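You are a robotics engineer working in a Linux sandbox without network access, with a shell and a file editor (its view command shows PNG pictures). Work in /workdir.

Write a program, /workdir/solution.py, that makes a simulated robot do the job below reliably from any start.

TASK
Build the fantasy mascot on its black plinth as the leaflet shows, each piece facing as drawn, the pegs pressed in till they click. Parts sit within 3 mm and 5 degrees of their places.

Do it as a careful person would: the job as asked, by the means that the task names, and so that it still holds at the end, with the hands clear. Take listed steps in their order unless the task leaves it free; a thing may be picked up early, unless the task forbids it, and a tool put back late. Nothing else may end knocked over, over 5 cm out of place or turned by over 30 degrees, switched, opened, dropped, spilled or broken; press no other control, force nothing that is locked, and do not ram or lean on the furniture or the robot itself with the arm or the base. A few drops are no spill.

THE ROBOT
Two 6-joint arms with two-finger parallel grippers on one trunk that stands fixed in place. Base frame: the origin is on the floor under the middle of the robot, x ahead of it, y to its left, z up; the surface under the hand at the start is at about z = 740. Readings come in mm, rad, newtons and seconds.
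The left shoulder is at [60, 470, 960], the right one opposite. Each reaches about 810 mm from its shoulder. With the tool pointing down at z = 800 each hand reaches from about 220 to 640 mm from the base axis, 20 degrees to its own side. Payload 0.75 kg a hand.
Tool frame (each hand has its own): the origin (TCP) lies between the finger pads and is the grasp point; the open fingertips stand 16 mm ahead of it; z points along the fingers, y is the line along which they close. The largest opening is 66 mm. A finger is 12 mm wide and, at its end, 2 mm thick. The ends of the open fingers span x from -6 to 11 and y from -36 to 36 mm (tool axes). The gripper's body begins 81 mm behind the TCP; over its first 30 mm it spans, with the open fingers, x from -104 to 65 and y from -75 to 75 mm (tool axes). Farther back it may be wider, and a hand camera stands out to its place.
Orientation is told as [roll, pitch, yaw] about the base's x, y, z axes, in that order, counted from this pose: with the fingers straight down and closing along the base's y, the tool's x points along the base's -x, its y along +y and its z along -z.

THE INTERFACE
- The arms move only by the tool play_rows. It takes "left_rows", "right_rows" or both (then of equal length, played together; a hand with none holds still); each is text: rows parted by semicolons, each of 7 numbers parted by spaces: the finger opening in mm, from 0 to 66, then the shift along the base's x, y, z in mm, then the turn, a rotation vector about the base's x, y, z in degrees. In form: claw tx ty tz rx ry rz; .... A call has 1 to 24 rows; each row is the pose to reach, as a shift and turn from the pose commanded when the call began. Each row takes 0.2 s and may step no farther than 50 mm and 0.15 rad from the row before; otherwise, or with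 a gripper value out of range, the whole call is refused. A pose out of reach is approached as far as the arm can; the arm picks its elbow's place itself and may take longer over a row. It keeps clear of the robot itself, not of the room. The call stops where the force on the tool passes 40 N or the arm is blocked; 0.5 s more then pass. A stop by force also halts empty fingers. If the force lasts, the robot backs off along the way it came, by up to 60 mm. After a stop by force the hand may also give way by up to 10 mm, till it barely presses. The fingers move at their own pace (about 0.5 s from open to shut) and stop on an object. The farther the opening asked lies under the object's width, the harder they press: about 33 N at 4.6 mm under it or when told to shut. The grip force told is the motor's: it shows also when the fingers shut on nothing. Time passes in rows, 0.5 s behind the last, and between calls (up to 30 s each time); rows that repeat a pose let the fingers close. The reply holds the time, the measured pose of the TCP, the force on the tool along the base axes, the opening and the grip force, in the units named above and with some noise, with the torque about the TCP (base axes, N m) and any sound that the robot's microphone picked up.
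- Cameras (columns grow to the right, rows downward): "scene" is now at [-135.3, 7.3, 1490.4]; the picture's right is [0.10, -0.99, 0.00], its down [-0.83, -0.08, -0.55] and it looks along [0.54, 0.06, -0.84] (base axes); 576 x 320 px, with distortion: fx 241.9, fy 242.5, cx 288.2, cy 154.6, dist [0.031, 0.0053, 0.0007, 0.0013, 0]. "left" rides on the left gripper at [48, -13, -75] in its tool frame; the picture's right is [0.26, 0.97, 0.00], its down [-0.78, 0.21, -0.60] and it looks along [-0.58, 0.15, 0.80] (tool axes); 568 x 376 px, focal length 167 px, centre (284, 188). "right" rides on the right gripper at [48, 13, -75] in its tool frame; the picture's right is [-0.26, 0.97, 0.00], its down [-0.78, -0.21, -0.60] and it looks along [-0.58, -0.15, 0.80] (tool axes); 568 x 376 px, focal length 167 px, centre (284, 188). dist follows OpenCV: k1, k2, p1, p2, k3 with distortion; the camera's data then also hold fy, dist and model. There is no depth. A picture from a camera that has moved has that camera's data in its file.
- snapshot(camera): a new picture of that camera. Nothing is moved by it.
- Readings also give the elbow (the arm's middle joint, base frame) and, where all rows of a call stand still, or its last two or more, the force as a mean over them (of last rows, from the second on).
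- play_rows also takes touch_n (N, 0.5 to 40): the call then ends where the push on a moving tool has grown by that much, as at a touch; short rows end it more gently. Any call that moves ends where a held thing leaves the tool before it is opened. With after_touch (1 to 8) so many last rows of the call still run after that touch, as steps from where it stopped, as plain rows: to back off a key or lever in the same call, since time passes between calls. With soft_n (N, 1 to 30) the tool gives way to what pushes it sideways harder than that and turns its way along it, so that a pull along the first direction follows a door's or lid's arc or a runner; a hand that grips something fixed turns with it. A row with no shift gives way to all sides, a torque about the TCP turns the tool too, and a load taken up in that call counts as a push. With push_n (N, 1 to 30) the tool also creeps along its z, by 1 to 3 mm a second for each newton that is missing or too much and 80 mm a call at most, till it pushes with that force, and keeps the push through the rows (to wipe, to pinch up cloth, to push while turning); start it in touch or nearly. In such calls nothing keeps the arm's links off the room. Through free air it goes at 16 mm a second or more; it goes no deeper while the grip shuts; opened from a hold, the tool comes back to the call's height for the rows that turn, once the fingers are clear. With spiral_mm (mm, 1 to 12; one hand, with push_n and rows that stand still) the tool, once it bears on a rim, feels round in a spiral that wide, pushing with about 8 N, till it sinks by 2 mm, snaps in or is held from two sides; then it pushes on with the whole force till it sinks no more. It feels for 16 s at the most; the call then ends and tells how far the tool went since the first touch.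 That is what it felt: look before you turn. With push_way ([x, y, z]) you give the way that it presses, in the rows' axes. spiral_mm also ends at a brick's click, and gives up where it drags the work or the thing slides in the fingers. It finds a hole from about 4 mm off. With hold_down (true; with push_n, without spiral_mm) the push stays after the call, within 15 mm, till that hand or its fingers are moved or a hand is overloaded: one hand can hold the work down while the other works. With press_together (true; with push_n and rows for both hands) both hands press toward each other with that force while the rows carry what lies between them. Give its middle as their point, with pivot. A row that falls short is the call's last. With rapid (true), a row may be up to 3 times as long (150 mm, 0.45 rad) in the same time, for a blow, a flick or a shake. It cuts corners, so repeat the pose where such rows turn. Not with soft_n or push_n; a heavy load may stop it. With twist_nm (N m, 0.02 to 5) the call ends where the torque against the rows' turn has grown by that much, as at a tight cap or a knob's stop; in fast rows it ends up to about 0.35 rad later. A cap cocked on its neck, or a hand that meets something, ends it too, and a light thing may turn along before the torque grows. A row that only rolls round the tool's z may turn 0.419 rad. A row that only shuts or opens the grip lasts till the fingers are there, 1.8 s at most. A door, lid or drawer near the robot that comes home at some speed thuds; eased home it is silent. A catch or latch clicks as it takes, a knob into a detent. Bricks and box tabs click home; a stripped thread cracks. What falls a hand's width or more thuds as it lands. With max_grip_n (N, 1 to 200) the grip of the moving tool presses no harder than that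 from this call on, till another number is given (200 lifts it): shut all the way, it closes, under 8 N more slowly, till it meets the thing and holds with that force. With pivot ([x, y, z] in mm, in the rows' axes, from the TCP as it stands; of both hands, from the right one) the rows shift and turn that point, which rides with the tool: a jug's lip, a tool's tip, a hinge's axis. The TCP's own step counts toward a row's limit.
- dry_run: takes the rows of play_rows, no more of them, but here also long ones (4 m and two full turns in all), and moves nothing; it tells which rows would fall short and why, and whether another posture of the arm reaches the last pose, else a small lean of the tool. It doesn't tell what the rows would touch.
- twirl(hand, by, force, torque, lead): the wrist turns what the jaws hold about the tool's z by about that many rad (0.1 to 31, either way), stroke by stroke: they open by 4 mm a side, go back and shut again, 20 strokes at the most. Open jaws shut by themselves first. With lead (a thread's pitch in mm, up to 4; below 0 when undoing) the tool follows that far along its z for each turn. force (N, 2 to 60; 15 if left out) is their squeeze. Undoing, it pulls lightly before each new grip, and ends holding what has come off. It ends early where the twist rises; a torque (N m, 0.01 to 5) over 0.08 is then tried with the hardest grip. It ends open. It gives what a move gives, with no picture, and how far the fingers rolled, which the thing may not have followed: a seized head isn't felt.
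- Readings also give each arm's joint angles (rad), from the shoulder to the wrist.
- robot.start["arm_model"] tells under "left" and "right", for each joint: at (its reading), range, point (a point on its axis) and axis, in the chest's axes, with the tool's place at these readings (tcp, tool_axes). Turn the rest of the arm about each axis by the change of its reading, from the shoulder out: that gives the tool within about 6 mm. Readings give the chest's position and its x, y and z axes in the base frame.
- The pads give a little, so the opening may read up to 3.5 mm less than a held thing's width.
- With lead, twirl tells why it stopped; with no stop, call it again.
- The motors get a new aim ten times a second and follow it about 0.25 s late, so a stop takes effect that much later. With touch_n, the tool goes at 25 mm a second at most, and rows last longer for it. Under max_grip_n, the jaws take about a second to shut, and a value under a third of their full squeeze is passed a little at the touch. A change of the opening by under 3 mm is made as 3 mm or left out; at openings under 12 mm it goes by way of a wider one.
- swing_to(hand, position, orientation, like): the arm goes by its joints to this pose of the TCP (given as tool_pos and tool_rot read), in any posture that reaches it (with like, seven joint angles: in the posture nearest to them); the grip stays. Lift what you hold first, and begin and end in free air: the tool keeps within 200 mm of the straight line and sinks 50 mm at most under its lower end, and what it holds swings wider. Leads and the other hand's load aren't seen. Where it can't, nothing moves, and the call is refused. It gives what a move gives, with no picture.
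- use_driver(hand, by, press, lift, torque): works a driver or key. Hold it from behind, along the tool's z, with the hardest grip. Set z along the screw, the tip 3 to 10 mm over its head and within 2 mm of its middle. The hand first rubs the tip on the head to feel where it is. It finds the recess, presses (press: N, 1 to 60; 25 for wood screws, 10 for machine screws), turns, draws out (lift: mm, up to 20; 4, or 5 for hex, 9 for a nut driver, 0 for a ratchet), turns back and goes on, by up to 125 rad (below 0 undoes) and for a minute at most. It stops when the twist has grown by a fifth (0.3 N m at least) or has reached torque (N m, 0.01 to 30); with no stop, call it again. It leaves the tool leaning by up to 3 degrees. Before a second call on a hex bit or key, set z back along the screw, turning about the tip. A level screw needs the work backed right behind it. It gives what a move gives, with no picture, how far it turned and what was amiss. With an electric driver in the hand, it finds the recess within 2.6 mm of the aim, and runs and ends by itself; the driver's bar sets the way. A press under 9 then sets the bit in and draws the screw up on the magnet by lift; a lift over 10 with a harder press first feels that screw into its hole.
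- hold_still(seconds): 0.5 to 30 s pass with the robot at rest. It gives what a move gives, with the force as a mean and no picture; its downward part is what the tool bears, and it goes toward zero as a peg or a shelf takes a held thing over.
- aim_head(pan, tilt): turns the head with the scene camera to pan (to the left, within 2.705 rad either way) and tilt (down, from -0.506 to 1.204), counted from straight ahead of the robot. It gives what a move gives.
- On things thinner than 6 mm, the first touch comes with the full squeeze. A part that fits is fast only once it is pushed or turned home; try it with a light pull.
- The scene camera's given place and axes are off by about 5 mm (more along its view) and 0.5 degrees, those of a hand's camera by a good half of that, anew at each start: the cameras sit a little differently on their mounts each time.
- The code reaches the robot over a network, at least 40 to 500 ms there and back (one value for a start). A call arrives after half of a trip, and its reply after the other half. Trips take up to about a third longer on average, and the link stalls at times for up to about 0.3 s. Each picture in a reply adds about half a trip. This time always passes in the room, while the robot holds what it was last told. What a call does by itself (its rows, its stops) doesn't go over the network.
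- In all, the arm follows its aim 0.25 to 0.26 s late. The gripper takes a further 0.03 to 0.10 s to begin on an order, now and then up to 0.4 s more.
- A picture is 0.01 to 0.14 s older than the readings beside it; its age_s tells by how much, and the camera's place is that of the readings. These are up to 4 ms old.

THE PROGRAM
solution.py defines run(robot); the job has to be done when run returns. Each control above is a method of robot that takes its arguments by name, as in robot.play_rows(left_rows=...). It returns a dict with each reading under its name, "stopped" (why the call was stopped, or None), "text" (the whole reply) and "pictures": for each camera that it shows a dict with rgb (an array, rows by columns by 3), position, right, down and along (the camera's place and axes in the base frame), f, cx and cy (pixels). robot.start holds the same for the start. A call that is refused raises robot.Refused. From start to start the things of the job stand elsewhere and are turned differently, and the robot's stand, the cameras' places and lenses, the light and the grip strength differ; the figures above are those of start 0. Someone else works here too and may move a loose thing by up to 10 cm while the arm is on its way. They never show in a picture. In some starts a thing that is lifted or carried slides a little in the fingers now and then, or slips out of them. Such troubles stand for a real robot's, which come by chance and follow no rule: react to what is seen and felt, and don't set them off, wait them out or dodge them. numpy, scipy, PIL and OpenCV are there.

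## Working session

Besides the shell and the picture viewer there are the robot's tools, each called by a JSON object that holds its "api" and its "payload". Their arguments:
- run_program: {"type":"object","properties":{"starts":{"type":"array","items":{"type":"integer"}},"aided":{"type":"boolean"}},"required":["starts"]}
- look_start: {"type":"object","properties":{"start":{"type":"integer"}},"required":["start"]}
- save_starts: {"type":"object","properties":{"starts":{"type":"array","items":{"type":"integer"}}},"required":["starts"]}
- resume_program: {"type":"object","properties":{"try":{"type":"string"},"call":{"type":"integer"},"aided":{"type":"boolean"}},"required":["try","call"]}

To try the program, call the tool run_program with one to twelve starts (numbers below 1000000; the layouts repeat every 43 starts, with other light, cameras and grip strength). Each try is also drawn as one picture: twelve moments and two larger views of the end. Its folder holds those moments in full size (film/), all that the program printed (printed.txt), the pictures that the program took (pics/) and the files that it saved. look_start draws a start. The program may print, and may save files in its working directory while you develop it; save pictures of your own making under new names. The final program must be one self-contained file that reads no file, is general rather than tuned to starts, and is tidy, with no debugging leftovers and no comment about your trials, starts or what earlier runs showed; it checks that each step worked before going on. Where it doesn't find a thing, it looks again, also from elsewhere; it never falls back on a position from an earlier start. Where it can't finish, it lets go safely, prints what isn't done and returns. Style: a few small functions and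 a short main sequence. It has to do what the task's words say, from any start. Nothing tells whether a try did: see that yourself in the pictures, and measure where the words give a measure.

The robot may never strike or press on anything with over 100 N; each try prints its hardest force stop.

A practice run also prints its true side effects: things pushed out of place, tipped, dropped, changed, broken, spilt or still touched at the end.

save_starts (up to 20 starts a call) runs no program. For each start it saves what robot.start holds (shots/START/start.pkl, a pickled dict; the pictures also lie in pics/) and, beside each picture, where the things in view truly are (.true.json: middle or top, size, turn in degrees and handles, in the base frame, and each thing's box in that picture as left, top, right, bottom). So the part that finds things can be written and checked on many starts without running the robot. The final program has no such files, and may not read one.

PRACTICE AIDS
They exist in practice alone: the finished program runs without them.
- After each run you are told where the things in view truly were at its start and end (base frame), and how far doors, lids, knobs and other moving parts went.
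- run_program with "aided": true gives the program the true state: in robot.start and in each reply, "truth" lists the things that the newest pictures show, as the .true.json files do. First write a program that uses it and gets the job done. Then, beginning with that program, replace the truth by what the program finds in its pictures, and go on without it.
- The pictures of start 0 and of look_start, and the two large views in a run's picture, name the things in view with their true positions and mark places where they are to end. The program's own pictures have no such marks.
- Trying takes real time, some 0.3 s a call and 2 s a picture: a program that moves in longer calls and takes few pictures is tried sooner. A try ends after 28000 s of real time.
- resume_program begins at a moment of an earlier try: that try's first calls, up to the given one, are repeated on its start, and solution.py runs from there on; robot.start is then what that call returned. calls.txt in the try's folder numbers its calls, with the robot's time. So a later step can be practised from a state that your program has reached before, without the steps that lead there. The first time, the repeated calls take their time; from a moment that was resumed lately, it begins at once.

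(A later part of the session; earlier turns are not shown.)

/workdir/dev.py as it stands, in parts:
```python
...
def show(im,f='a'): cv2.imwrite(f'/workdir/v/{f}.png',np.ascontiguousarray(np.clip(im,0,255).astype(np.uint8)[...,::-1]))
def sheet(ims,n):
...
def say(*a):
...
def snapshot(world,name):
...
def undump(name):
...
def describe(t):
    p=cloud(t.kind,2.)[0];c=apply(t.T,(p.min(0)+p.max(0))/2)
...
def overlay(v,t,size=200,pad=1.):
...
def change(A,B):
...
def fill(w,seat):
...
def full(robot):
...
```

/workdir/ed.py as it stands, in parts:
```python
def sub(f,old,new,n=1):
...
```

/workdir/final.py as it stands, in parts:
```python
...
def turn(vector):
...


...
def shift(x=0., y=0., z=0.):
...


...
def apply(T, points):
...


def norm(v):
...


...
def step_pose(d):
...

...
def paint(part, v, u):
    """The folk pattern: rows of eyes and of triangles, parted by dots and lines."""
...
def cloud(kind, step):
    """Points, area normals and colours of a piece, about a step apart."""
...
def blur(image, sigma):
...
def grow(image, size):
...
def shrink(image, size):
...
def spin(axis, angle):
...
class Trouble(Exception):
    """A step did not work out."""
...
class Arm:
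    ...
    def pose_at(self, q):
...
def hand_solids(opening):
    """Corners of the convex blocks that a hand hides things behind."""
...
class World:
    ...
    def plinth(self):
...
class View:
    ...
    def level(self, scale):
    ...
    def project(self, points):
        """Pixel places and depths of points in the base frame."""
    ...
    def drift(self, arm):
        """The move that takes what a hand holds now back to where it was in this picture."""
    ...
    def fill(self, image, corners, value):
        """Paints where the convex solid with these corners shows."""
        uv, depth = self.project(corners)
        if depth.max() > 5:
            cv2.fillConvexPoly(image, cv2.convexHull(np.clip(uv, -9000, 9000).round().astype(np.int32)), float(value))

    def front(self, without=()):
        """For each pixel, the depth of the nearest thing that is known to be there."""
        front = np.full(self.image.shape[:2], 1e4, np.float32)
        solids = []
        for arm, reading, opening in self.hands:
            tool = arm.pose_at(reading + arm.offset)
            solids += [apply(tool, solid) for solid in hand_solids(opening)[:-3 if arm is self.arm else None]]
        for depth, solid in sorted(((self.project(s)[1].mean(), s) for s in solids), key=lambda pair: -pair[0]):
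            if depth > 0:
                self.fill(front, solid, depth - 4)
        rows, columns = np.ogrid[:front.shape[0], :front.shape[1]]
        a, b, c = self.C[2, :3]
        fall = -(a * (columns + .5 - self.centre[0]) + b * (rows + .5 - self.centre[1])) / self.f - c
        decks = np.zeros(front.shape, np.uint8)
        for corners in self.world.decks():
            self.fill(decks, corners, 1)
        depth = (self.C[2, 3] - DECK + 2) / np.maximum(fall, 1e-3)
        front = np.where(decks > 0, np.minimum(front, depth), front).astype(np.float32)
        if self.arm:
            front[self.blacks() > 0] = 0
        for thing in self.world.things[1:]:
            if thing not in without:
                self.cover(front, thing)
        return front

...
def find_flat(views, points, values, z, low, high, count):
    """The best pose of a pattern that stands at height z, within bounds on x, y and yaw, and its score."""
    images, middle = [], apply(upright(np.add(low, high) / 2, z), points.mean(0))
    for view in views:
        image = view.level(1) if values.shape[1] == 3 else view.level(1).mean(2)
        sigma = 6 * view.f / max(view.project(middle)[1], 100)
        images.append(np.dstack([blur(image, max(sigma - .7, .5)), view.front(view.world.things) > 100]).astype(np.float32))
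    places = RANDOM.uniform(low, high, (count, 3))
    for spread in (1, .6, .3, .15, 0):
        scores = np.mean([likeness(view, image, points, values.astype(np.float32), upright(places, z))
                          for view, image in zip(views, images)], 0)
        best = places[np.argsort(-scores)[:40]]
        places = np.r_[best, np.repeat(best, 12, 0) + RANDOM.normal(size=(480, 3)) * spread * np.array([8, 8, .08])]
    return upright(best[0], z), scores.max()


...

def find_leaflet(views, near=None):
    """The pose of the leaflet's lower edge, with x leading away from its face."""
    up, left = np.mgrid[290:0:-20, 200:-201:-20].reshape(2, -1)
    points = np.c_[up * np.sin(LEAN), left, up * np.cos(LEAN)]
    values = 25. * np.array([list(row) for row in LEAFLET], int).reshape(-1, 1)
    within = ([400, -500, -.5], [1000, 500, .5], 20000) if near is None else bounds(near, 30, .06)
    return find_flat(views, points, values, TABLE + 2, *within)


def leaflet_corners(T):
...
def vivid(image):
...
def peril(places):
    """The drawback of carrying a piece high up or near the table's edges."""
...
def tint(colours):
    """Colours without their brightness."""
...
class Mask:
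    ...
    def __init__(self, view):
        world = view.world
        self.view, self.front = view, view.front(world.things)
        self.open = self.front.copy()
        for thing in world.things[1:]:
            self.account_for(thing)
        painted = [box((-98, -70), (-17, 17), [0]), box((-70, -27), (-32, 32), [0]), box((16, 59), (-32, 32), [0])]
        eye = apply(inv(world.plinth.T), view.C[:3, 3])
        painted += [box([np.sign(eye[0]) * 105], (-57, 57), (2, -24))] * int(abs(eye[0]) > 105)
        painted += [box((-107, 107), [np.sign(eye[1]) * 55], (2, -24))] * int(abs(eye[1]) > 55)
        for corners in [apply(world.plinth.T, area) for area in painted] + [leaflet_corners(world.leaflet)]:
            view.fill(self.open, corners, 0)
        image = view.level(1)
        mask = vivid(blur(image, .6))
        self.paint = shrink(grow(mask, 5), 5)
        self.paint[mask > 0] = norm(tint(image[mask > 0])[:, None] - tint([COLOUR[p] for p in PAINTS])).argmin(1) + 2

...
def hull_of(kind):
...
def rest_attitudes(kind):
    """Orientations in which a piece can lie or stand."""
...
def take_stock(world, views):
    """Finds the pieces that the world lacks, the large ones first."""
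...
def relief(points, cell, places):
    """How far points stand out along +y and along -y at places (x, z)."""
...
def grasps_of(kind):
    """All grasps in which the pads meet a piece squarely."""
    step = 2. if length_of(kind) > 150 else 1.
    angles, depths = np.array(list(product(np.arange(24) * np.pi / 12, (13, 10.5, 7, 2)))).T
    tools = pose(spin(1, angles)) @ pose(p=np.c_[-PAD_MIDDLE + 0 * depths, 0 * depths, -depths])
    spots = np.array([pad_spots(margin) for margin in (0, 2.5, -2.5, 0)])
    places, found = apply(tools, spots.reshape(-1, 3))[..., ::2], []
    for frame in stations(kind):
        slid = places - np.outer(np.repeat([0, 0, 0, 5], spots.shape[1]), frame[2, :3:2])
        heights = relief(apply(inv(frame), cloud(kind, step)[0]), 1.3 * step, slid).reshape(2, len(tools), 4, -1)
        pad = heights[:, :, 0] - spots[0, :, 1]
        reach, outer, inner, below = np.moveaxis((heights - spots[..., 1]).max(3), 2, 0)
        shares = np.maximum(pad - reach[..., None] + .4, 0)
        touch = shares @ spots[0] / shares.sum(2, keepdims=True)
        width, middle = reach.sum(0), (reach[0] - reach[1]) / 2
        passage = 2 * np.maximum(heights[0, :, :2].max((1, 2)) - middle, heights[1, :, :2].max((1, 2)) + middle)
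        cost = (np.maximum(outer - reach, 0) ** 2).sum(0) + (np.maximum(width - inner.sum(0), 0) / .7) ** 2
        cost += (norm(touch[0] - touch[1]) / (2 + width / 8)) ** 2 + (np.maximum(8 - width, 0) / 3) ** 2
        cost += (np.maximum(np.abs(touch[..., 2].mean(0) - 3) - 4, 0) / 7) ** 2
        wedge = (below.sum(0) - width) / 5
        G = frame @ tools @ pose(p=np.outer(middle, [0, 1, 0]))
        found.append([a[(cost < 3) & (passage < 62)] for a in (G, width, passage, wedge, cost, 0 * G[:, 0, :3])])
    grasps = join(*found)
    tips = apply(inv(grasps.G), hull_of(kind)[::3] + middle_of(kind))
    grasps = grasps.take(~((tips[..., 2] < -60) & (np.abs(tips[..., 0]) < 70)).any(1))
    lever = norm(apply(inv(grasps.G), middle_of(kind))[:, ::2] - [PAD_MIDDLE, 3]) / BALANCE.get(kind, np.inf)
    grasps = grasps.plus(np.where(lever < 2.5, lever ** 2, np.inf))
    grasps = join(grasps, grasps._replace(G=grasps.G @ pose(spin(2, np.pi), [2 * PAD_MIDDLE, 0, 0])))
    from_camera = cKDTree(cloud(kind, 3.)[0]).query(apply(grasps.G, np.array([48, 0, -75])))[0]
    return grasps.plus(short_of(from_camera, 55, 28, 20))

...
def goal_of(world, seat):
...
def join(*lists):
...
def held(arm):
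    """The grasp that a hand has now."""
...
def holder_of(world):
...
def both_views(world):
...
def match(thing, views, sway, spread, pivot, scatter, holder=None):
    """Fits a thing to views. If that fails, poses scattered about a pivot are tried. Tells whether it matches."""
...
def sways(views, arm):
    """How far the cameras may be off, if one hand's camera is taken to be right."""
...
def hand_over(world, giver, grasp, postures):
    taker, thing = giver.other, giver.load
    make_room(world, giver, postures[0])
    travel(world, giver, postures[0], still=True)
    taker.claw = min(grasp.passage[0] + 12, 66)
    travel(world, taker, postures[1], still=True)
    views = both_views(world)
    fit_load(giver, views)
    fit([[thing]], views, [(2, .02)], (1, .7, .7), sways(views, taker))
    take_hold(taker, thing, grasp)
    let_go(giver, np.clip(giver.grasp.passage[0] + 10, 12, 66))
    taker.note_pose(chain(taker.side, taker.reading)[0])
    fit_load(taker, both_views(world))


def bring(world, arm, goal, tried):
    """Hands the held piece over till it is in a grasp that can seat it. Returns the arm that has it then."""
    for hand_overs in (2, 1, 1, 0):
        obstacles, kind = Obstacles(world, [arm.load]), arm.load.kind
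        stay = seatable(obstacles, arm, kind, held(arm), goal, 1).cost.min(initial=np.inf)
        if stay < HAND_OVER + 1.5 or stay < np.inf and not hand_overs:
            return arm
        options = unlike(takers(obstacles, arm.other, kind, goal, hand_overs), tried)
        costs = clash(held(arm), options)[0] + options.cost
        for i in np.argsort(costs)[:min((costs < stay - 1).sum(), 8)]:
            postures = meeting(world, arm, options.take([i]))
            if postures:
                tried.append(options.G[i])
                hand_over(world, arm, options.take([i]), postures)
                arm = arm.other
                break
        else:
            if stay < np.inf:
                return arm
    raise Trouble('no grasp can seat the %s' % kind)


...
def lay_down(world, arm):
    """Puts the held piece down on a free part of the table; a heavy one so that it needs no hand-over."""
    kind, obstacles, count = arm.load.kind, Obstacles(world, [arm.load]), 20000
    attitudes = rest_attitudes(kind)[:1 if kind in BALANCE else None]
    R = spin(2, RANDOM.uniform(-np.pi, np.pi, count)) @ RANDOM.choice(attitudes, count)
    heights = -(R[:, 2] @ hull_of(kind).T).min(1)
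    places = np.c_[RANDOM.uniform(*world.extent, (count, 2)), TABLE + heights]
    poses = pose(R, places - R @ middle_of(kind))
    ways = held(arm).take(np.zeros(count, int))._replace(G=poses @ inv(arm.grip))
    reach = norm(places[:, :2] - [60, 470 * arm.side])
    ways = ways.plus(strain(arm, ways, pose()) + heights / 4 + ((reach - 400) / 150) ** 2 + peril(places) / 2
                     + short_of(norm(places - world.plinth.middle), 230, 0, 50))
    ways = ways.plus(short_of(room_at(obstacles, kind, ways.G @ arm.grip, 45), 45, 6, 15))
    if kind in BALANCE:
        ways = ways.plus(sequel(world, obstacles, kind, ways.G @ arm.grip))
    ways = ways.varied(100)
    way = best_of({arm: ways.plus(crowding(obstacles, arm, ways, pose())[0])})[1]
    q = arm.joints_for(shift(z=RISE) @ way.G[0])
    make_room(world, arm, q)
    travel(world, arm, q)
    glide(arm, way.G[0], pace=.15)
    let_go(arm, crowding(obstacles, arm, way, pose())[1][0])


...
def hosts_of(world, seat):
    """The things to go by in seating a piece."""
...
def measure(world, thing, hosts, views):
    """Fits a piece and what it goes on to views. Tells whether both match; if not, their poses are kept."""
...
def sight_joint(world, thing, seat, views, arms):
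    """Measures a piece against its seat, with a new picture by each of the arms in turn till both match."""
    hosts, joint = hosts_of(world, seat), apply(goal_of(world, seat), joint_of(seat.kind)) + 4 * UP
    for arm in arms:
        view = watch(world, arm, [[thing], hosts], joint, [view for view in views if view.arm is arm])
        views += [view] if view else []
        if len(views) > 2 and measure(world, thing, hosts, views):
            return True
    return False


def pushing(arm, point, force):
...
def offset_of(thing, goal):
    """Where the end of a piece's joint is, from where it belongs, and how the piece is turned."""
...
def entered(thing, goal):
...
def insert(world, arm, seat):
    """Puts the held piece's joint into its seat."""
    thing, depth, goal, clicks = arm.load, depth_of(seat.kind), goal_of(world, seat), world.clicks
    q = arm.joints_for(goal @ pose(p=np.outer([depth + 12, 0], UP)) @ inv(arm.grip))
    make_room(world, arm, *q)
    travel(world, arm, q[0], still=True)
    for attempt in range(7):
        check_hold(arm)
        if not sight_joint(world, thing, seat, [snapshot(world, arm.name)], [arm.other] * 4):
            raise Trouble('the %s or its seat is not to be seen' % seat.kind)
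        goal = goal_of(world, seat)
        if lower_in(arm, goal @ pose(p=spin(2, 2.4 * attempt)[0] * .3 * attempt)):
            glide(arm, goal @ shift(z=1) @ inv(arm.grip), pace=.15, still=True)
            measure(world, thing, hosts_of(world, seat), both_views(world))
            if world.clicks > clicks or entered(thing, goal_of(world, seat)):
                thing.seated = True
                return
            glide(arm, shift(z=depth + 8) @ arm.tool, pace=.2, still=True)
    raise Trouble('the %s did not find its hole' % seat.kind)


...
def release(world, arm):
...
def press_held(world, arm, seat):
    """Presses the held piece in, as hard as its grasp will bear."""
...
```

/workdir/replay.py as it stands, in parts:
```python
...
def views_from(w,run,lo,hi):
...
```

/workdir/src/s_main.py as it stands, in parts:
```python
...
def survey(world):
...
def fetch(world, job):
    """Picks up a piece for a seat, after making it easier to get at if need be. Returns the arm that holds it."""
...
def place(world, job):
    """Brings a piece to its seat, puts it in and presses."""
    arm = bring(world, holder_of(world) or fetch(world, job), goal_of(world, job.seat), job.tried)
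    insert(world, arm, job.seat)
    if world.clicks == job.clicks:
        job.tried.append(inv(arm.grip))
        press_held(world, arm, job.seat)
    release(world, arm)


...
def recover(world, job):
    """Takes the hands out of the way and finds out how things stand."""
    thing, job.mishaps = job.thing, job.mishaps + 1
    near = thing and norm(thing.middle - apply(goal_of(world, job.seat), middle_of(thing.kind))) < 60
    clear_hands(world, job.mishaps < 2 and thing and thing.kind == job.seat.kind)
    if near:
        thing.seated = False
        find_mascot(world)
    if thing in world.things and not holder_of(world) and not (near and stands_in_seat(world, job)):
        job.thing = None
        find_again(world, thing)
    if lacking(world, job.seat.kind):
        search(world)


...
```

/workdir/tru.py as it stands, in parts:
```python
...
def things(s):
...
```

```bash
cd /workdir; cat src/r_free.py; cat ed.py
```

```text
# ---------------------------------------------------------------- freeing a piece that is hard to get at


def pushes(thing, count):
    """Strokes of a fingertip along the table that move a piece: their starts, their shifts and the piece's moves."""
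    points = thing.points() * [1, 1, 0]
    middle, tree = points.mean(0), cKDTree(points)
    ways = spin(2, RANDOM.uniform(-np.pi, np.pi, count))[:, 0]
    starts = RANDOM.choice(points, count) - ways * RANDOM.uniform(6, 50, (count, 1))
    strokes, moves = ways * RANDOM.uniform(20, 85, (count, 1)), pose(p=0 * ways)
    for share in np.linspace(0, 1, 40):
        tips = np.einsum('nij,ni->nj', moves[:, :3, :3], starts + share * strokes - moves[:, :3, 3])
        gaps, nearest = tree.query(tips)
        normals, levers = unit(points[nearest] - tips), points[nearest] - middle
        forces = unit(normals + .4 * np.einsum('nij,ni->nj', moves[:, :3, :3], ways))
        turns = np.cross(levers, forces) / (.7 * points.var(0).sum())
        amounts = np.maximum(5 - gaps, 0) / np.maximum(((forces + np.cross(turns, levers)) * normals).sum(1), .5)
        moves = moves @ shift(*middle) @ step_pose(np.c_[forces, turns] * amounts[:, None]) @ shift(*-middle)
    keep = (np.abs(tree.query(starts)[0] - 15) < 10) & (norm(apply(moves, middle) - middle) > 8)
    return starts[keep], strokes[keep], moves[keep]


def hardship(world, obstacles, thing, source=pinches_of):
    """The drawback of the better ways to lift a piece."""
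    costs = [liftable(obstacles, arm, thing, source(thing.kind), 60).cost for arm in world.arms]
    return np.sort(np.r_[np.concatenate(costs), 30, 30, 30])[:3] @ [.7, .2, .1]


def outlook(world, obstacles, thing, poses):
    """For poses of a piece, the drawback of the way that is left to a pose from which it is easy to lift."""
    moves = upright(RANDOM.normal(size=(800, 3)) * [45, 45, 1], 0)
    goals = shift(*thing.middle) @ moves @ shift(*-thing.middle) @ thing.T
    goals = goals[room_at(obstacles, thing.kind, goals, 3) > 2][:200]
    drawbacks = [hardship(world, obstacles, Thing(thing.kind, T), grasps_of) for T in goals]
    marks = RANDOM.choice(cloud(thing.kind, 4.)[0], 25)
    ways = cdist(*(apply(T, marks).reshape(-1, 75) / 5 for T in (poses, goals)))
    return (ways / 5 + drawbacks).min(1, initial=40)


def plan_pushes(world, thing):
    """Ways to push a piece along the table, each as its drawback, the piece and the deed."""
    floor, obstacles = floor_of(thing), Obstacles(world, [thing])
    starts, strokes, moves = pushes(thing, 4000)
    starts[:, 2], ends = floor + 2.5, moves @ thing.T
    free = np.flatnonzero((room_at(obstacles, thing.kind, ends, 2) > 1.5)
                          & (obstacles.gaps(np.c_[starts + 8 * UP, np.zeros(len(ends))][:, None], 5, 0) > 3))
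    rough, which, plans = outlook(world, obstacles, thing, ends), np.resize(free, 40000), {}
    begin = fingertips(starts[which])
    end = begin._replace(G=pose(p=strokes[which]) @ begin.G)
    for arm in world.arms:
        costs = begin.cost + strain(arm, begin, pose(), floor) + strain(arm, end, pose(), floor)
        best = cheapest(costs / 3 + rough[which] + RANDOM.uniform(0, 6, len(costs)), 1500)
        if not len(best):
            continue
        costs = (costs[best] + crowding(Obstacles(world), arm, begin.take(best), pose(), floor)[0]
                 + crowding(obstacles, arm, end.take(best), pose(), floor)[0]) / 3
        say('  pushes', arm.name, len(starts), len(free), len(best), np.isfinite(costs).sum())  # DEV
        for k in cheapest(costs + rough[which[best]], 25):
            i, stroke = best[k], which[best[k]]
            if (arm, stroke) not in plans:
                cost = costs[k] + 2 + min(hardship(world, obstacles, Thing(thing.kind, ends[stroke])), rough[stroke] + 10)
                start = begin.take([i])._replace(G=inv(thing.T) @ begin.G[[i]])
                plans[arm, stroke] = cost, thing, partial(push, world, arm, thing, start, strokes[stroke], ends[stroke])
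    return list(plans.values())


def clear_hands(world, keep=False):
    """Lets go of what stands in the mascot, lays down or keeps what is carried, and takes the hands out of the way."""
    for arm in sorted(world.arms, key=lambda arm: arm.load is not None):
        with suppress(Trouble):
            if arm.load and (arm.load.seated or arm.load is arm.other.load):
                release(world, arm)
            elif arm.load:
                glide(arm, shift(z=RISE) @ arm.tool, pace=.3)
        with suppress(Trouble):
            if arm.load and not (keep and arm.opening > 1.5):
                lay_down(world, arm)
        with suppress(Trouble):
            travel(world, arm, home(arm))


def views_of(world, place, distances):
    views, arms = [], [arm for arm in world.arms if not arm.load]
    for _ in range(3):
        view = look_at(world, arms, place, distances, [unit(place - view.C[:3, 3]) for view in views])
        views += [view] if view else []
    return views


def find_again(world, thing):
    """Looks for a loose piece where it was last, and round that place."""
    views = views_of(world, np.r_[thing.middle[:2], min(thing.middle[2], DECK)], (170, 230))
    if lowest_of(thing)[2] > DECK + 5 or not match(thing, views, (1.2, .004), (4, .1), *leeway(None, thing)):
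        world.things = [other for other in world.things if other is not thing]
        take_stock(world, views)


def push(world, arm, thing, start, stroke, outcome):
    come_to_loose(world, arm, thing, start)
    T = thing.T @ start.G[0]
    for _ in range(2):
        steer(arm, T @ shift(z=-14), .4)
    glide(arm, T, shift(*stroke) @ T, pace=.15)
    steer(arm, shift(*stroke) @ T)
    thing.T = outcome
    glide(arm, shift(*-3 * unit(stroke)) @ arm.tool @ shift(z=-BACK), pace=.3)
    find_again(world, thing)
    say('  PUSHED', stroke.round(), 'off', change(outcome, thing.T), describe(thing), thing in world.things)  # DEV


def set_aside(world, arm, thing, grasp):
    pick(world, thing, arm, grasp)
    lay_down(world, arm)


def plan_asides(world, thing, drawback):
    """Ways to set a piece down elsewhere, each as its drawback, the piece and the deed."""
    options = {arm: liftable(Obstacles(world, [thing]), arm, thing, pinches_of(thing.kind), 200) for arm in world.arms}
    return [(grasps.cost[i] + drawback, thing, partial(set_aside, world, arm, thing, grasps.take([i])))
            for arm, grasps in options.items() for i in cheapest(grasps.cost, 1)]


def best_move(world, thing):
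    """The best way to make a piece easier to get at: pushing it, or setting it or a neighbour aside."""
    plans = [(np.inf, thing, None)] + plan_asides(world, thing, 7)
    if min(plan[0] for plan in plans) > 10:
        if lowest_of(thing)[2] < TABLE + 8 and not in_rack(world, lowest_of(thing)):
            plans += plan_pushes(world, thing)
        for other in world.things[1:]:
            if other is not thing and not other.seated and norm(other.middle - thing.middle) < 130:
                plans += plan_asides(world, other, 3 + hardship(world, Obstacles(world, [thing, other]), thing))
    return min(plans, key=lambda plan: plan[0])


def hardest_piece(world, step):
    """Of the pieces for a step, the one that will be hardest to get at when its turn comes, and how hard."""
    earlier, coming = [seat.kind for seat in SEATS[:SEATS.index(step[0])]], blueprint(world)[:SEATS.index(step[-1])]
    found = []
    for thing in world.things:
        if any(seat.kind == thing.kind for seat in step) and not in_rack(world, lowest_of(thing)):
            gone = [other for other in world.things if other.kind in earlier + [thing.kind]]
            found.append((thing, hardship(world, Obstacles(world, gone, coming=coming), thing, grasps_of)))
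    return max(found, key=lambda pair: pair[1], default=(None, 0))


def clear_site(world):
    """Moves the pieces that are hard to get at, while the mascot is not yet in the way."""
    for step in STEPS:
        for _ in range(4 + len(step)):
            thing, later = hardest_piece(world, step)
            cost, moved, deed = best_move(world, thing) if later > 7 else (np.inf, None, None)
            say('SITE', describe(thing), later, cost, deed and (deed.func.__name__, deed.args[1].name, moved.kind)) if later > 7 else 0  # DEV
            if cost > later + 2:
                break
            try:
                deed()
            except (Trouble, ValueError):
                trouble_dump(world, sys.exc_info()[1])  # DEV
                clear_hands(world)
                with suppress(Trouble, ValueError):
                    find_again(world, moved)
def sub(f,old,new,n=1):
    p='/workdir/src/'+f+'.py';s=open(p).read()
    assert s.count(old)>=1,('missing',f,old[:60])
    assert n==0 or s.count(old)==n,('count',f,s.count(old),old[:60])
    open(p,'w').write(s.replace(old,new))
def redef(f,name,new):
    import re
    p='/workdir/src/'+f+'.py';s=open(p).read()
    m=re.search(r'^def %s\(.*?(?=\n\n\n|\n*\Z)'%name,s,re.S|re.M);assert m,(f,name)
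    open(p,'w').write(s[:m.start()]+new.strip('\n')+s[m.end():])
```

```bash
cd /workdir; cp -r src bak/src_ctx13a; cat > e.py <<'E'
from ed import *
sub('i_find','''def find_leaflet(views, near=None):
    """The pose of the leaflet's lower edge, with x leading away from its face."""
    up, left = np.mgrid[290:0:-20, 200:-201:-20].reshape(2, -1)
    points = np.c_[up * np.sin(LEAN), left, up * np.cos(LEAN)]
''','''def leaflet_face():
    up, left = np.mgrid[290:0:-20, 200:-201:-20].reshape(2, -1)
    return np.c_[up * np.sin(LEAN), left, up * np.cos(LEAN)]


def find_leaflet(views, near=None):
    """The pose of the leaflet's lower edge, with x leading away from its face."""
''')
sub('i_find','find_flat(views, points, values, TABLE + 2, *within)','find_flat(views, leaflet_face(), values, TABLE + 2, *within)')
sub('m_search','''        for corners in [apply(world.plinth.T, area) for area in painted] + [leaflet_corners(world.leaflet)]:
            view.fill(self.open, corners, 0)
''','''        face = apply(world.leaflet, leaflet_face())
        for corners in [apply(world.plinth.T, area) for area in painted] + [face[view.project(face)[1] > 10]]:
            view.fill(self.open, corners, 0)
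''')
sub('m_search','''        image = view.level(1)
        mask = vivid(blur(image, .6))
        self.paint = shrink(grow(mask, 5), 5)
        self.paint[mask > 0] = norm(tint(image[mask > 0])''','''        mask, self.paint = view.paint()
        self.paint[mask > 0] = norm(tint(view.level(1)[mask > 0])''')
sub('h_view','if depth.max() > 5:','if depth.max(initial=0) > 5:')
sub('h_view','''        front = np.full(self.image.shape[:2], 1e4, np.float32)
        solids = []
        for arm, reading, opening in self.hands:
            tool = arm.pose_at(reading + arm.offset)
            solids += [apply(tool, solid) for solid in hand_solids(opening)[:-3 if arm is self.arm else None]]
        for depth, solid in sorted(((self.project(s)[1].mean(), s) for s in solids), key=lambda pair: -pair[0]):
            if depth > 0:
                self.fill(front, solid, depth - 4)
''','''        front = np.full(self.image.shape[:2], 1e4, np.float32)
        for hand in self.hands:
            front = np.minimum(front, self.hand_depths(*hand))
''')
sub('h_view','''    def front(self, without=()):''','''    def paint(self):
        """The coloured pixels, and these with the gaps between them filled."""
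        mask = vivid(blur(self.level(1), .6))
        return mask, shrink(grow(mask, 5), 5)

    def hand_depths(self, arm, reading, opening):
        """Where a hand shows, and how far off. The place of the other hand is less sure: what is dull near it counts too."""
        depths, tool = np.full(self.image.shape[:2], 1e4, np.float32), arm.pose_at(reading + arm.offset)
        solids = [apply(tool, solid) for solid in hand_solids(opening)[:-3 if arm is self.arm else None]]
        for depth, solid in sorted(((self.project(s)[1].mean(), s) for s in solids), key=lambda pair: -pair[0]):
            if depth > 0:
                self.fill(depths, solid, depth - 4)
        if arm is not self.arm and depths.min() < 300:
            doubt = 2 * int(5 * self.f / max(norm(tool[:3, 3] - self.C[:3, 3]), 80)) + 1
            depths = np.where(self.paint()[1] > 0, depths, shrink(depths, doubt))
        return depths

    def front(self, without=()):''')
E
python3 e.py; cat > t_a.py <<'E'
from replay import *
import dev
dev.say=print
for c in (1669,1691,1711,1732):
  w,M,V=undump(f'runs/044_start45/trouble_{c}.pkl')
  arm=holder_of(w);t=arm.load;V=V[-5:];T0=t.T;seat=[s for s in SEATS if s.kind==t.kind][0]
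  print(c,[v.arm.name for v in V],measure(w,t,hosts_of(w,seat),V[:3]))
ims=[];T=t.T
for v in V:
    t.T=v.drift(arm)@T
    r=fit([[t]],[v],[(.1,.001)],(2,2,1,1,.7),sways([v],arm));print(v.call,r.misfit,r.pixels)
    ims+=overlay(v,t,250)
show(sheet(ims,6))
w=undump('runs/044_start45/survey.pkl')[0]
V=views_from(w,'044_start45',40,215);print(len(V))
w.robot=None;take_stock(w,V);print(len(w.things),describe(w.things[-1]))
E
python3 t_a.py
```

```text
  measure [0.803 0.311] [ 2684. 20678.] piece [-1.2  0.9 -3.2] mm [1.2 2.2 4. ] deg host [0.7 0.8 2. ] mm [ 0.1  0.4 -0. ] deg
  match left ear [0.872] [2753.] [-1.1  1.5 -3.7] mm [-0.2  1.4  7.2] deg
  wide match [0.624] [2822. 2889.] [-1.1  1.9 -4.4] mm [0.3 1.9 9.1] deg
  measure [0.803 0.311] [ 2684. 20678.] piece [-1.2  0.9 -3.2] mm [1.2 2.2 4. ] deg host [0.7 0.8 2. ] mm [ 0.1  0.4 -0. ] deg
1669 ['right', 'left', 'left', 'left', 'left'] False
  measure [0.809 0.304] [ 2708. 10772.] piece [-0.5  1.9 -3.9] mm [-2.4  5.   2.1] deg host [ 1.3 -0.4  0.8] mm [0.  0.1 0.1] deg
  match left ear [0.657] [3116.] [-0.7  1.3 -4.5] mm [0.4 3.  4.2] deg
  wide match [0.592] [2793. 2771.] [-1.1  0.8 -4.9] mm [2.1 0.6 4. ] deg
  measure [0.809 0.304] [ 2708. 10772.] piece [-0.5  1.9 -3.9] mm [-2.4  5.   2.1] deg host [ 1.3 -0.4  0.8] mm [0.  0.1 0.1] deg
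1691 ['right', 'left', 'left', 'left', 'left'] False
  measure [0.729 0.193] [ 2866. 12458.] piece [-0.8  1.3 -4.1] mm [3.2 1.  0.9] deg host [ 1.6 -0.4  0.8] mm [-0.1  0.4 -0. ] deg
  match left ear [0.62] [2848.] [-0.8  1.3 -4.6] mm [3.6 0.9 2.7] deg
  wide match [0.699] [3055. 3104.] [-1.3  0.8 -5.1] mm [ 2.4 -0.   4.7] deg
  measure [0.729 0.193] [ 2866. 12458.] piece [-0.8  1.3 -4.1] mm [3.2 1.  0.9] deg host [ 1.6 -0.4  0.8] mm [-0.1  0.4 -0. ] deg
1711 ['right', 'left', 'left', 'left', 'left'] False
  measure [0.837 0.278] [ 2630. 13686.] piece [-1.4  1.5 -3.9] mm [5.1 2.6 3.9] deg host [ 1.1 -0.4  0.6] mm [ 0.1  0.3 -0. ] deg
  match left ear [0.732] [2786.] [-0.7  2.6 -4.9] mm [5.6 0.1 4.4] deg
  wide match [0.795] [2779. 2717.] [-0.7  2.9 -5.4] mm [3.7 1.2 1.6] deg
  measure [0.837 0.278] [ 2630. 13686.] piece [-1.4  1.5 -3.9] mm [5.1 2.6 3.9] deg host [ 1.1 -0.4  0.6] mm [ 0.1  0.3 -0. ] deg
1732 ['right', 'left', 'left', 'left', 'left'] False
1723 [0.928] [1060.]
1725 [0.877] [477.]
1728 [0.768] [1163.]
1730 [0.91] [503.]
1732 [0.92] [1483.]
82
red 7.7 [354. 361. 411. 525.]
    [ 591. -209.  748.] [('left horn', 0.13), ('left horn', 0.14), ('left horn', 0.19)]
    [ 591. -209.  748.] [('left horn', 0.08)]
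21 left horn [ 598.9 -211.4  747.2] yaw -163 tilt 110 low 738.8
```

```bash
cd /workdir; cat > t_a.py <<'E'
from replay import *
import dev
dev.say=print
w,M,V=undump(f'runs/044_start45/trouble_1732.pkl')
arm=holder_of(w);t=arm.load;V=V[-5:];T0=t.T;seat=[s for s in SEATS if s.kind==t.kind][0]
best=[]
for k in range(30):
    t.T=T0@shift(z=-5)@step_pose(RANDOM.normal(size=6)*[2,2,3,.08,.08,.08])
    r=fit([[t]],V[1:],[(6,.2)],(3,2,2,1.4,1.4,1,1,.7,.7),(1.5,.005),None,arm);best.append((r.misfit[0],t.T,r.pixels))
best.sort(key=lambda b:b[0])
for b in best[:6]: print(round(b[0],2),b[2],change(T0,b[1]))
T=best[0][1];ims=[]
for v in V:
    t.T=v.drift(arm)@T
    r=fit([[t]],[v],[(3,.03)],(2,2,1,1,.7),(.1,.001));print(v.call,r.misfit,r.pixels,change(v.drift(arm)@T,t.T))
    ims+=overlay(v,t,300)
show(sheet(ims,4))
E
python3 t_a.py
```

```text
0.24 [2434.] [-0.7  1.5 -9.2] mm [ 7.6 -1.3  0.4] deg
0.25 [2435.] [-0.9  1.5 -9.1] mm [ 7.5 -1.4  0.3] deg
0.32 [2595.] [-0.3  2.3 -8.2] mm [ 7.4 -1.3  1.5] deg
0.33 [2524.] [-0.1  2.1 -8.5] mm [ 7.5 -1.1  0.8] deg
0.33 [2655.] [-0.3  1.9 -7.9] mm [ 7.4 -1.2  2.9] deg
0.34 [2554.] [ 0.4  2.3 -8.4] mm [ 7.5 -1.2  1.7] deg
1723 [0.977] [1401.] [0.9 4.4 1.2] mm [-0.3  0.5  1.3] deg
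1725 [0.231] [539.] [ 1.4  1.9 -0.3] mm [-1.4  1.7  1. ] deg
1728 [0.199] [794.] [ 1.1 -1.3 -2.3] mm [0.6 0.4 0.8] deg
1730 [0.175] [675.] [-0.4 -0.2  2. ] mm [ 0.1 -0.3 -0.7] deg
1732 [0.436] [442.] [-0.2  0.1 -1.8] mm [ 0.2  0.1 -0.2] deg
```

View /workdir/v/a.png

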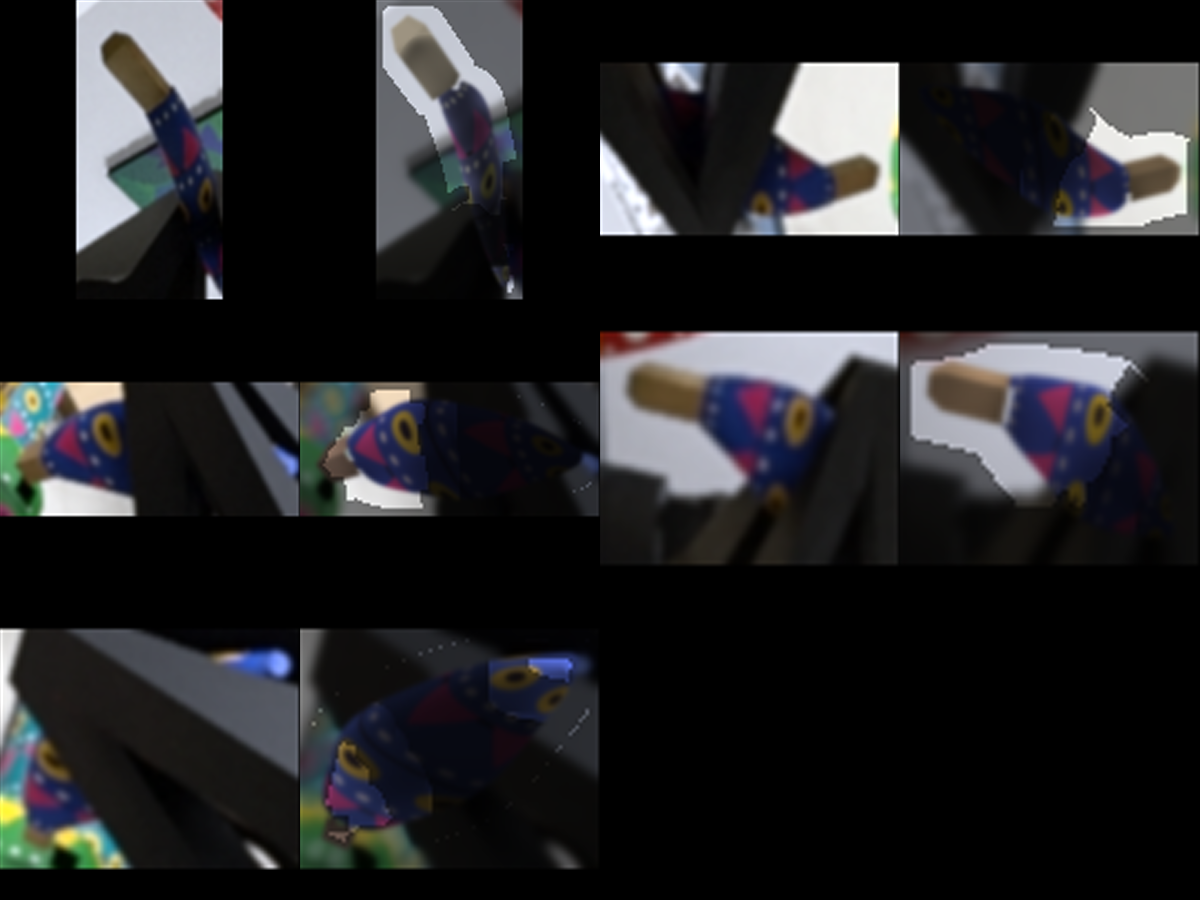

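```bash
cd /workdir; cat > t_a.py <<'E'
from replay import *
import dev
dev.say=print
for c in (1669,1691,1711,1732):
  w,M,V=undump(f'runs/044_start45/trouble_{c}.pkl')
  arm=holder_of(w);t=arm.load;V=V[-5:];T0=t.T;seat=[s for s in SEATS if s.kind==t.kind][0]
  print(c,measure(w,t,hosts_of(w,seat),V[1:]),change(T0,t.T))
E
python3 t_a.py
```

```text
  measure [0.631 0.377] [ 2534. 39434.] piece [-1.5  0.3 -3.7] mm [0.4 1.2 2.5] deg host [0.5 0.5 1.3] mm [ 0.3  0.1 -0.2] deg
  match left ear [0.623] [2562.] [-1.7  1.1 -3.6] mm [-0.6  1.8  3.5] deg
  wide match [0.256] [2514. 2640.] [-1.5  0.6 -6.8] mm [0.8 0.4 0.2] deg
  measure [0.25  0.257] [ 2542. 39188.] piece [-0.6 -0.3  0.3] mm [ 0.2 -0.4 -1.1] deg host [ 0.3  0.  -0.9] mm [-0.  -0.  -0.1] deg
1669 True [-2.   0.3 -6.5] mm [ 1.   0.1 -0.8] deg
  measure [0.815 0.295] [ 2971. 31131.] piece [-1.6  0.7 -2.1] mm [0.8 6.6 4.8] deg host [ 0.6 -0.9 -0.3] mm [ 0.2 -0.1 -0. ] deg
  match left ear [0.622] [3378.] [-0.8  0.8 -3.8] mm [0.  5.5 4.6] deg
  wide match [0.342] [2758. 2967.] [-1.   0.7 -7.9] mm [3.2 0.1 1.9] deg
  measure [0.363 0.225] [ 2850. 30797.] piece [-0.9  0.1  0.7] mm [-0.  -0.2 -0.5] deg host [ 0.9 -0.9 -2. ] mm [ 0.2 -0.1  0. ] deg
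1691 True [-1.9  0.7 -7.2] mm [ 3.2 -0.1  1.4] deg
  measure [0.926 0.201] [ 2607. 24060.] piece [ 0.9 -0.1 -1.5] mm [1.3 0.  2.3] deg host [ 0.3 -0.9 -0.8] mm [-0.   0.4 -0.2] deg
  match left ear [0.561] [3032.] [ 0.1  0.  -3.4] mm [3.  0.6 2.4] deg
  wide match [0.33] [3264. 3307.] [  1.7   0.6 -10.5] mm [4.3 2.8 2.8] deg
  measure [0.352 0.244] [ 3383. 24050.] piece [-0.4 -0.   0. ] mm [ 0.1  1.1 -0.2] deg host [ 0.8 -0.8 -2. ] mm [-0.1  0.8 -0.2] deg
1711 True [  1.3   0.5 -10.4] mm [4.4 3.9 2.7] deg
  measure [0.923 0.267] [ 3085. 25625.] piece [-1.4  1.2 -1.5] mm [2.7 5.3 4.6] deg host [ 0.4 -1.1 -1. ] mm [-0.   0.2 -0.1] deg
  match left ear [0.773] [3284.] [-0.6  1.7 -3.7] mm [ 6.7 -0.2  5.9] deg
  wide match [0.357] [2798. 2665.] [-0.9  1.6 -8.1] mm [ 7.3 -1.1  2.1] deg
  measure [0.299 0.236] [ 2618. 25295.] piece [-0.7  0.1  0.1] mm [ 0.  -0.6  0.5] deg host [ 0.9 -0.8 -2.6] mm [-0.2  0.4 -0.1] deg
1732 True [-1.6  1.7 -8. ] mm [ 7.3 -1.8  2.6] deg
```

```bash
cd /workdir; cat > e.py <<'E'
from ed import *
sub('q_seat','''        if len(views) > 2 and measure(world, thing, hosts, views):
            return True
    return False
''','''        if len(views) > 2 and measure(world, thing, hosts, views):
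            return True
    views = [view for view in views if view.arm is arms[-1]]
    return len(views) > 1 and measure(world, thing, hosts, views)
''')
sub('q_seat','''"""Measures a piece against its seat, with a new picture by each of the arms in turn till both match."""''',
 '''"""Measures a piece against its seat, with a new picture by each of the arms in turn till both match.

    If the two hands' pictures never agree, those of the last arm decide.
    """''')
sub('q_seat','''"""Puts the held piece's joint into its seat."""''','''"""Puts the held piece's joint into its seat. Tells whether pictures confirm that."""''')
sub('q_seat','[snapshot(world, arm.name)], [arm.other] * 4)','[snapshot(world, arm.name)], [arm.other] * 3)')
sub('q_seat','''            measure(world, thing, hosts_of(world, seat), both_views(world))
            say('  seen', *offset_of(thing, goal_of(world, seat)))  # DEV
            if world.clicks > clicks or entered(thing, goal_of(world, seat)):
                thing.seated = True
                return
''','''            views = both_views(world)
            seen = measure(world, thing, hosts_of(world, seat), views) or sight_joint(world, thing, seat, views, [arm.other] * 2)
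            say('  seen', seen, *offset_of(thing, goal_of(world, seat)))  # DEV
            if world.clicks > clicks or entered(thing, goal_of(world, seat)):
                thing.seated = seen or world.clicks > clicks
                return
''')
sub('q_seat',"""Puts the held piece's joint into its seat. Tells whether pictures confirm that.""","""Puts the held piece's joint into its seat. It counts as seated if pictures or a click confirm that.""")
sub('s_main','''    arm = bring(world, holder_of(world) or fetch(world, job), goal_of(world, job.seat), job.tried)
    insert(world, arm, job.seat)
    if world.clicks == job.clicks:
        job.tried.append(inv(arm.grip))
        press_held(world, arm, job.seat)
    release(world, arm)
''','''    arm = holder_of(world) or fetch(world, job)
    arm = bring(world, arm, goal_of(world, job.seat), job.tried, 3 * job.mishaps)
    insert(world, arm, job.seat)
    if world.clicks == job.clicks:
        job.tried.append(inv(arm.grip))
        press_held(world, arm, job.seat)
    if not job.thing.seated and world.clicks == job.clicks:
        raise Trouble('the %s may have missed its hole' % job.seat.kind)
    release(world, arm)
''')
sub('s_main','job.mishaps < 2 and thing','job.mishaps < 3 and thing')
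sub('p_hands','''def bring(world, arm, goal, tried):
    """Hands the held piece over till it is in a grasp that can seat it. Returns the arm that has it then."""
''','''def bring(world, arm, goal, tried, doubt):
    """Hands the held piece over till it is in a grasp that can seat it. Returns the arm that has it then.

    The doubt is a drawback of the grasp that it is in at first.
    """
''')
sub('p_hands','''held(arm), goal, 1).cost.min(initial=np.inf)
''','''held(arm), goal, 1).cost.min(initial=np.inf) + doubt * (hand_overs == 2)
''')
sub('p_hands','''    attitudes = rest_attitudes(kind)[:1 if kind in BALANCE else None]
    R = spin(2, RANDOM.uniform(-np.pi, np.pi, count)) @ RANDOM.choice(attitudes, count)
    heights = -(R[:, 2] @ hull_of(kind).T).min(1)
''','''    attitudes = rest_attitudes(kind)[:1 if kind in BALANCE else None]
    tumbles = RANDOM.uniform(0, 1, count) * (np.arange(count) % 3 == 0) * (kind not in BALANCE)
    R = spin(2, RANDOM.uniform(-np.pi, np.pi, count)) @ turn(RANDOM.normal(size=(count, 3)) * tumbles[:, None])
    R = R @ RANDOM.choice(attitudes, count)
    heights = 12 * tumbles - (R[:, 2] @ hull_of(kind).T).min(1)
''')
sub('p_hands','''peril(places) / 2
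''','''peril(places) / 2 + 12 * tumbles
''')
sub('n_grasp','''        heights = relief(apply(inv(frame), cloud(kind, step)[0]), 1.3 * step, slid).reshape(2, len(tools), 4, -1)
''','''        points = apply(inv(frame), cloud(kind, step)[0])
        heights = relief(points, 1.3 * step, slid).reshape(2, len(tools), 4, -1)
''')
sub('n_grasp','''        found.append([a[(cost < 3) & (passage < 62)] for a in (G, width, passage, wedge, cost, 0 * G[:, 0, :3])])
''','''        keen = np.clip(width / np.ptp(points[np.abs(points[:, 2]) < 3, 0]) - 2, 0, 1) * 3
        found.append([a[(cost < 3) & (passage < 62)] for a in (G, width, passage, wedge, cost + keen, 0 * G[:, 0, :3])])
''')
sub('n_grasp','"""All grasps in which the pads meet a piece squarely."""','"""All grasps in which the pads meet a piece squarely. On keen edges it may tip over."""')
E
python3 e.py; cat > t_a.py <<'E'
from replay import *
import dev,importlib
for k in sorted({s.kind for s in SEATS}):
    if k.startswith('left'): continue
    g=grasps_of(k);e=np.arange(0,66,6)
    print(k.ljust(11),' '.join('%d:%s'%(a,'%.1f'%g.cost[(g.width>=a)&(g.width<a+6)].min() if ((g.width>=a)&(g.width<a+6)).any() else '-') for a in e))
dev.say=print
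w,M,V=undump(f'runs/044_start45/trouble_1732.pkl')
arm=holder_of(w)
dev.make_room=dev.travel=dev.glide=dev.let_go=lambda *a,**k:0
lay_down(w,arm)
E
python3 t_a.py
```

```text
body        0:- 6:- 12:- 18:- 24:- 30:- 36:- 42:- 48:- 54:0.3 60:-
flame       0:- 6:0.0 12:0.0 18:0.2 24:0.0 30:- 36:- 42:- 48:- 54:- 60:-
front leg   0:- 6:1.4 12:0.0 18:0.0 24:0.0 30:- 36:- 42:- 48:- 54:- 60:-
head        0:- 6:- 12:- 18:- 24:3.8 30:3.6 36:0.3 42:0.0 48:0.0 54:2.1 60:-
hind leg    0:- 6:1.4 12:0.0 18:0.0 24:2.2 30:0.4 36:0.0 42:1.5 48:- 54:- 60:-
neck        0:- 6:0.1 12:- 18:0.2 24:0.0 30:0.3 36:0.0 42:0.2 48:- 54:- 60:-
right ear   0:0.7 6:0.1 12:1.3 18:2.6 24:- 30:- 36:- 42:- 48:- 54:- 60:-
right horn  0:0.9 6:0.0 12:2.7 18:- 24:- 30:- 36:- 42:- 48:- 54:- 60:-
right wing  0:0.6 6:0.2 12:- 18:- 24:- 30:- 36:5.4 42:4.8 48:3.6 54:5.4 60:-
spine       0:0.4 6:0.0 12:0.0 18:- 24:- 30:- 36:- 42:- 48:- 54:- 60:-
tail        0:- 6:0.1 12:0.0 18:0.7 24:- 30:- 36:- 42:- 48:- 54:- 60:-
  LAY [11.363] left ear [ 561.1 -380.   761.7] yaw -46 tilt 70 low 745.3
```

```bash
cd /workdir; ./lg 044_start44 2567 2720 "." 40 200 | cut -c1-200; echo; ./lg 044_start45 3430 3560 "." 40 200 | cut -c1-200; echo;  ./lg 044_start44 1088 1140 "." 40 200 | cut -c1-200; echo; ./lg 044_start45 2850 2870 "." 40 200 | cut -c1-200
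```

```text
[2567 446] measure [0.121 0.21 ] [659. 9371.] piece [-0.6 -0.9 0.1] mm [0. -0. -0.9] deg host [-0.1 -1. 0.2] mm [0.1 -0.2 0.3] deg
[2567 446] SEAT right ear clicks 1 True [-0.3 -0.1 -0.2] mm [-0.1 0.2 -1.2] deg [30.9 11.9 23.6]
[2567 453] PLAN right wing (-20.3, 17, 33) right 1 burden 0.0 cost 10.7 at [-0. 0. -10.] z [-0. -0.26 0.97] y [1. -0. -0.] w 7 p 7 wedge 0.00 right wing [646.8 -306.5 748.6] yaw 150 tilt 112 low 741.3
[2583 454] match right wing [0.231] [979.] [-0.1 -1.3 -1. ] mm [0.2 0. 0.6] deg
[2593 454] at grasp [0.3 0.8 1.9] mm [-0.1 -0.1 -0.1] deg [7.7 -0.5 -3.9]
[2594 454] at grasp [2. 0.7 0.6] mm [-0.2 0.2 0. ] deg [1.6 0.5 -2.3]
[2597 454] shut right wing 5.8 [7.]
[2599 454] match right wing [0.389] [205.] [0.6 -0.5 -0.3] mm [1.5 -0.2 0.9] deg
[2599 454] stay inf
[2599 456] options [9.194 9.431 10.719 10.719]
[2612 458] match right wing [0.308] [4851.] [0.2 -3.9 2.2] mm [-2.4 0.1 -0.3] deg
[2623 458] at grasp [-0.8 -2.4 0.5] mm [0. -0.1 0.1] deg [2.6 -7.3 -5. ]
[2624 458] at grasp [1. 0.5 -0.1] mm [-0. -0.1 0.1] deg [-2. 2.6 0.5]
[2626 458] shut right wing 0.0 [49.951]
[2630 458] TROUBLE 1208 the fingers missed the right wing ['fill', 'place', 'bring', 'hand_over', 'take_hold']
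[2644 459] stay inf
[2644 461] options [10.551 10.682 10.719 10.719]
[2661 462] match right wing [0.608] [813.] [0.6 1. -0.4] mm [-3.7 2.1 4.9] deg
[2661 463] wide match [0.439] [1118. 1119.] [-1.4 5.9 -0.8] mm [-4.1 0.1 -0.2] deg
[2669 464] at grasp [-1.1 0.8 0.1] mm [-0.1 0.1 0.1] deg [-0.3 -0.7 -2.5]
[2671 464] at grasp [0.9 0.2 -0.3] mm [-0.2 0.1 -0.2] deg [-0.2 -0.5 -1.2]
[2672 464] shut right wing 7.8 [7.51]
[2676 464] match right wing [0.409] [2172.] [1.7 -0.3 0.1] mm [0.8 0.7 1.3] deg
[2676 465] wide match [0.4] [2168. 2158.] [1.9 -0.2 0.2] mm [0.8 0.7 1.2] deg
[2676 465] stay inf
[2676 466] options [9.929 9.95 10.294 10.813]
[2696 467] match right wing [0.269] [7821.] [-1. -0.4 -0.4] mm [0.7 -0.3 -0.8] deg
[2703 467] at grasp [0.2 -0.3 -0.2] mm [-0. 0.2 0.1] deg [1.4 -0.5 -2.2]
[2705 467] shut right wing 44.7 [49.951]
[2708 468] match right wing [0.17] [13651.] [1.6 -2. -2.1] mm [0.4 -4. 4.1] deg
[2708 468] stay 3.600315567815672

[3430 645] measure [0.171 0.248] [1740. 12319.] piece [-0.2 0.1 -0.9] mm [0.3 -0.5 -3.6] deg host [-0.2 0.2 -1.1] mm [0.2 -0.6 0.1] deg
[3430 645] SEAT left ear clicks 1 True [0.2 -0.1 -0.2] mm [0.1 0.1 -3.8] deg [31.4 -12.1 23.6]
[3430 653] PLAN left wing (-20.3, -17, 33) right 1 burden 2.4 cost 9.1 at [-0. 3. -11.] z [-0. -0.97 -0.26] y [1. -0. -0.] w 7 p 7 wedge 0.00 left wing [343.7 -427. 742.3] yaw 64 tilt 75 low 738.3
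[3448 654] match left wing [0.17] [1723.] [0.4 -2.2 0.3] mm [-0.4 0.4 0.1] deg
[3455 654] at grasp [0. -0.5 -2.6] mm [-0.2 -0.1 0.2] deg [-3.2 -3.9 24.6]
[3456 654] at grasp [0.1 -0.6 -2.5] mm [0. -0.3 0.3] deg [-6.7 -3.2 22.7]
[3459 654] shut left wing 5.8 [6.75]
[3461 654] match left wing [0.244] [632.] [-0.6 -4.3 1.9] mm [-2.4 -0. 0.6] deg
[3461 654] stay inf
[3461 657] options [5.78 5.982 6.382 6.403]
[3474 658] match left wing [0.173] [8365.] [0.6 2.9 -1.6] mm [7.7 -0.3 -0.9] deg
[3484 658] at grasp [-0.8 1.6 -0.7] mm [-0.1 -0.1 -0.1] deg [-0.2 0.5 -0.9]
[3485 658] at grasp [-0.8 1.7 -0.4] mm [-0.2 -0. -0.1] deg [-0.8 -0.6 -0.6]
[3488 658] shut left wing 41.9 [51.564]
[3492 658] TROUBLE 1811 the fingers missed the left wing ['fill', 'place', 'bring', 'hand_over', 'take_hold']
[3501 659] stay inf
[3501 661] options [5.982 6.403 7.072 7.19 ]
[3521 666] match left wing [0.725] [1276.] [1.1 1.8 -1.3] mm [4.1 -3.9 8.6] deg
[3521 667] wide match [0.654] [1568. 1284.] [-0.8 -4.7 3.4] mm [7.1 -1.3 1.4] deg
[3529 668] at grasp [-1.1 0.8 2. ] mm [-0.1 0.2 0. ] deg [1.3 -2.1 -3. ]
[3531 668] at grasp [-1.3 -0. 0.7] mm [-0.1 -0.1 -0.1] deg [0.1 -1. -3.2]
[3533 668] shut left wing 6.5 [8.115]
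[3537 668] match left wing [0.364] [3679.] [0.9 0.6 -0.7] mm [0.7 0.2 1.1] deg
[3537 668] stay 1.7171695670523264
[3555 674] watch 238 1.1 [0.75 0.64 -0.13]

[1088 209] measure [0.137 0.231] [43181. 16209.] piece [0.3 -0.3 -0.8] mm [-0.2 0.1 0. ] deg host [0.4 -0.5 0.5] mm [0. -0. -0.1] deg
[1088 209] SEAT body clicks 0 True [-0.2 0.2 -1.4] mm [-0.3 0.1 0.1] deg [0.3 0.2 85.4]
[1088 222] PLAN spine (8.5, 0, 39) right 0 burden 1.1 cost 2.7 at [-4. 0. 17.] z [-0.91 0. -0.41] y [0. -1. -0.] w 8 p 9 wedge 0.07 spine [391.3 -278.1 770.6] yaw -90 tilt 1 low 748.6
[1122 227] match spine [1.] [0.] [-0. -0. 0.] mm [-0. 0. 0.] deg
[1122 227] wide match [0.57] [110. 89.] [-15.8 -2.3 4.6] mm [-4.6 11.4 -13.1] deg
[1122 227] TROUBLE 511 the spine is not where it was ['fill', 'place', 'fetch', 'pick', 'come_to_loose']
[1139 228] match spine [0.168] [555.] [0.3 0.2 0.4] mm [0. -0.6 0.1] deg
[1139 236] PLAN spine (8.5, 0, 39) right 0 burden 2.3 cost 5.0 at [-4. 0. 11.] z [-0.71 0. -0.71] y [0. 1. -0.] w 8 p 9 wedge -0.05 spine [391.4 -278.4 771. ] yaw -90 tilt 1 low 749.0

[2856 512] PLAN left ear (31.2, -12, 23.8) right 1 burden 4.3 cost 9.3 at [0. 0. -10.] z [-1. 0. -0.] y [0. -1. -0.] w 6 p 6 wedge 0.00 left ear [575.1 -192.2 746.5] yaw -162 tilt 102 low 740.4
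[2865 512] match left ear [0.439] [265.] [-2.3 -1.8 -1.4] mm [-0.5 1. 0.4] deg
[2865 512] wide match [0.431] [244. 244.] [-8.1 -1.4 1.3] mm [1.5 17.2 2.6] deg
[2865 512] TROUBLE 1574 a pose is out of reach ['fill', 'place', 'fetch', 'pick', 'take_hold', 'steer', 'glide', 'straight']
```

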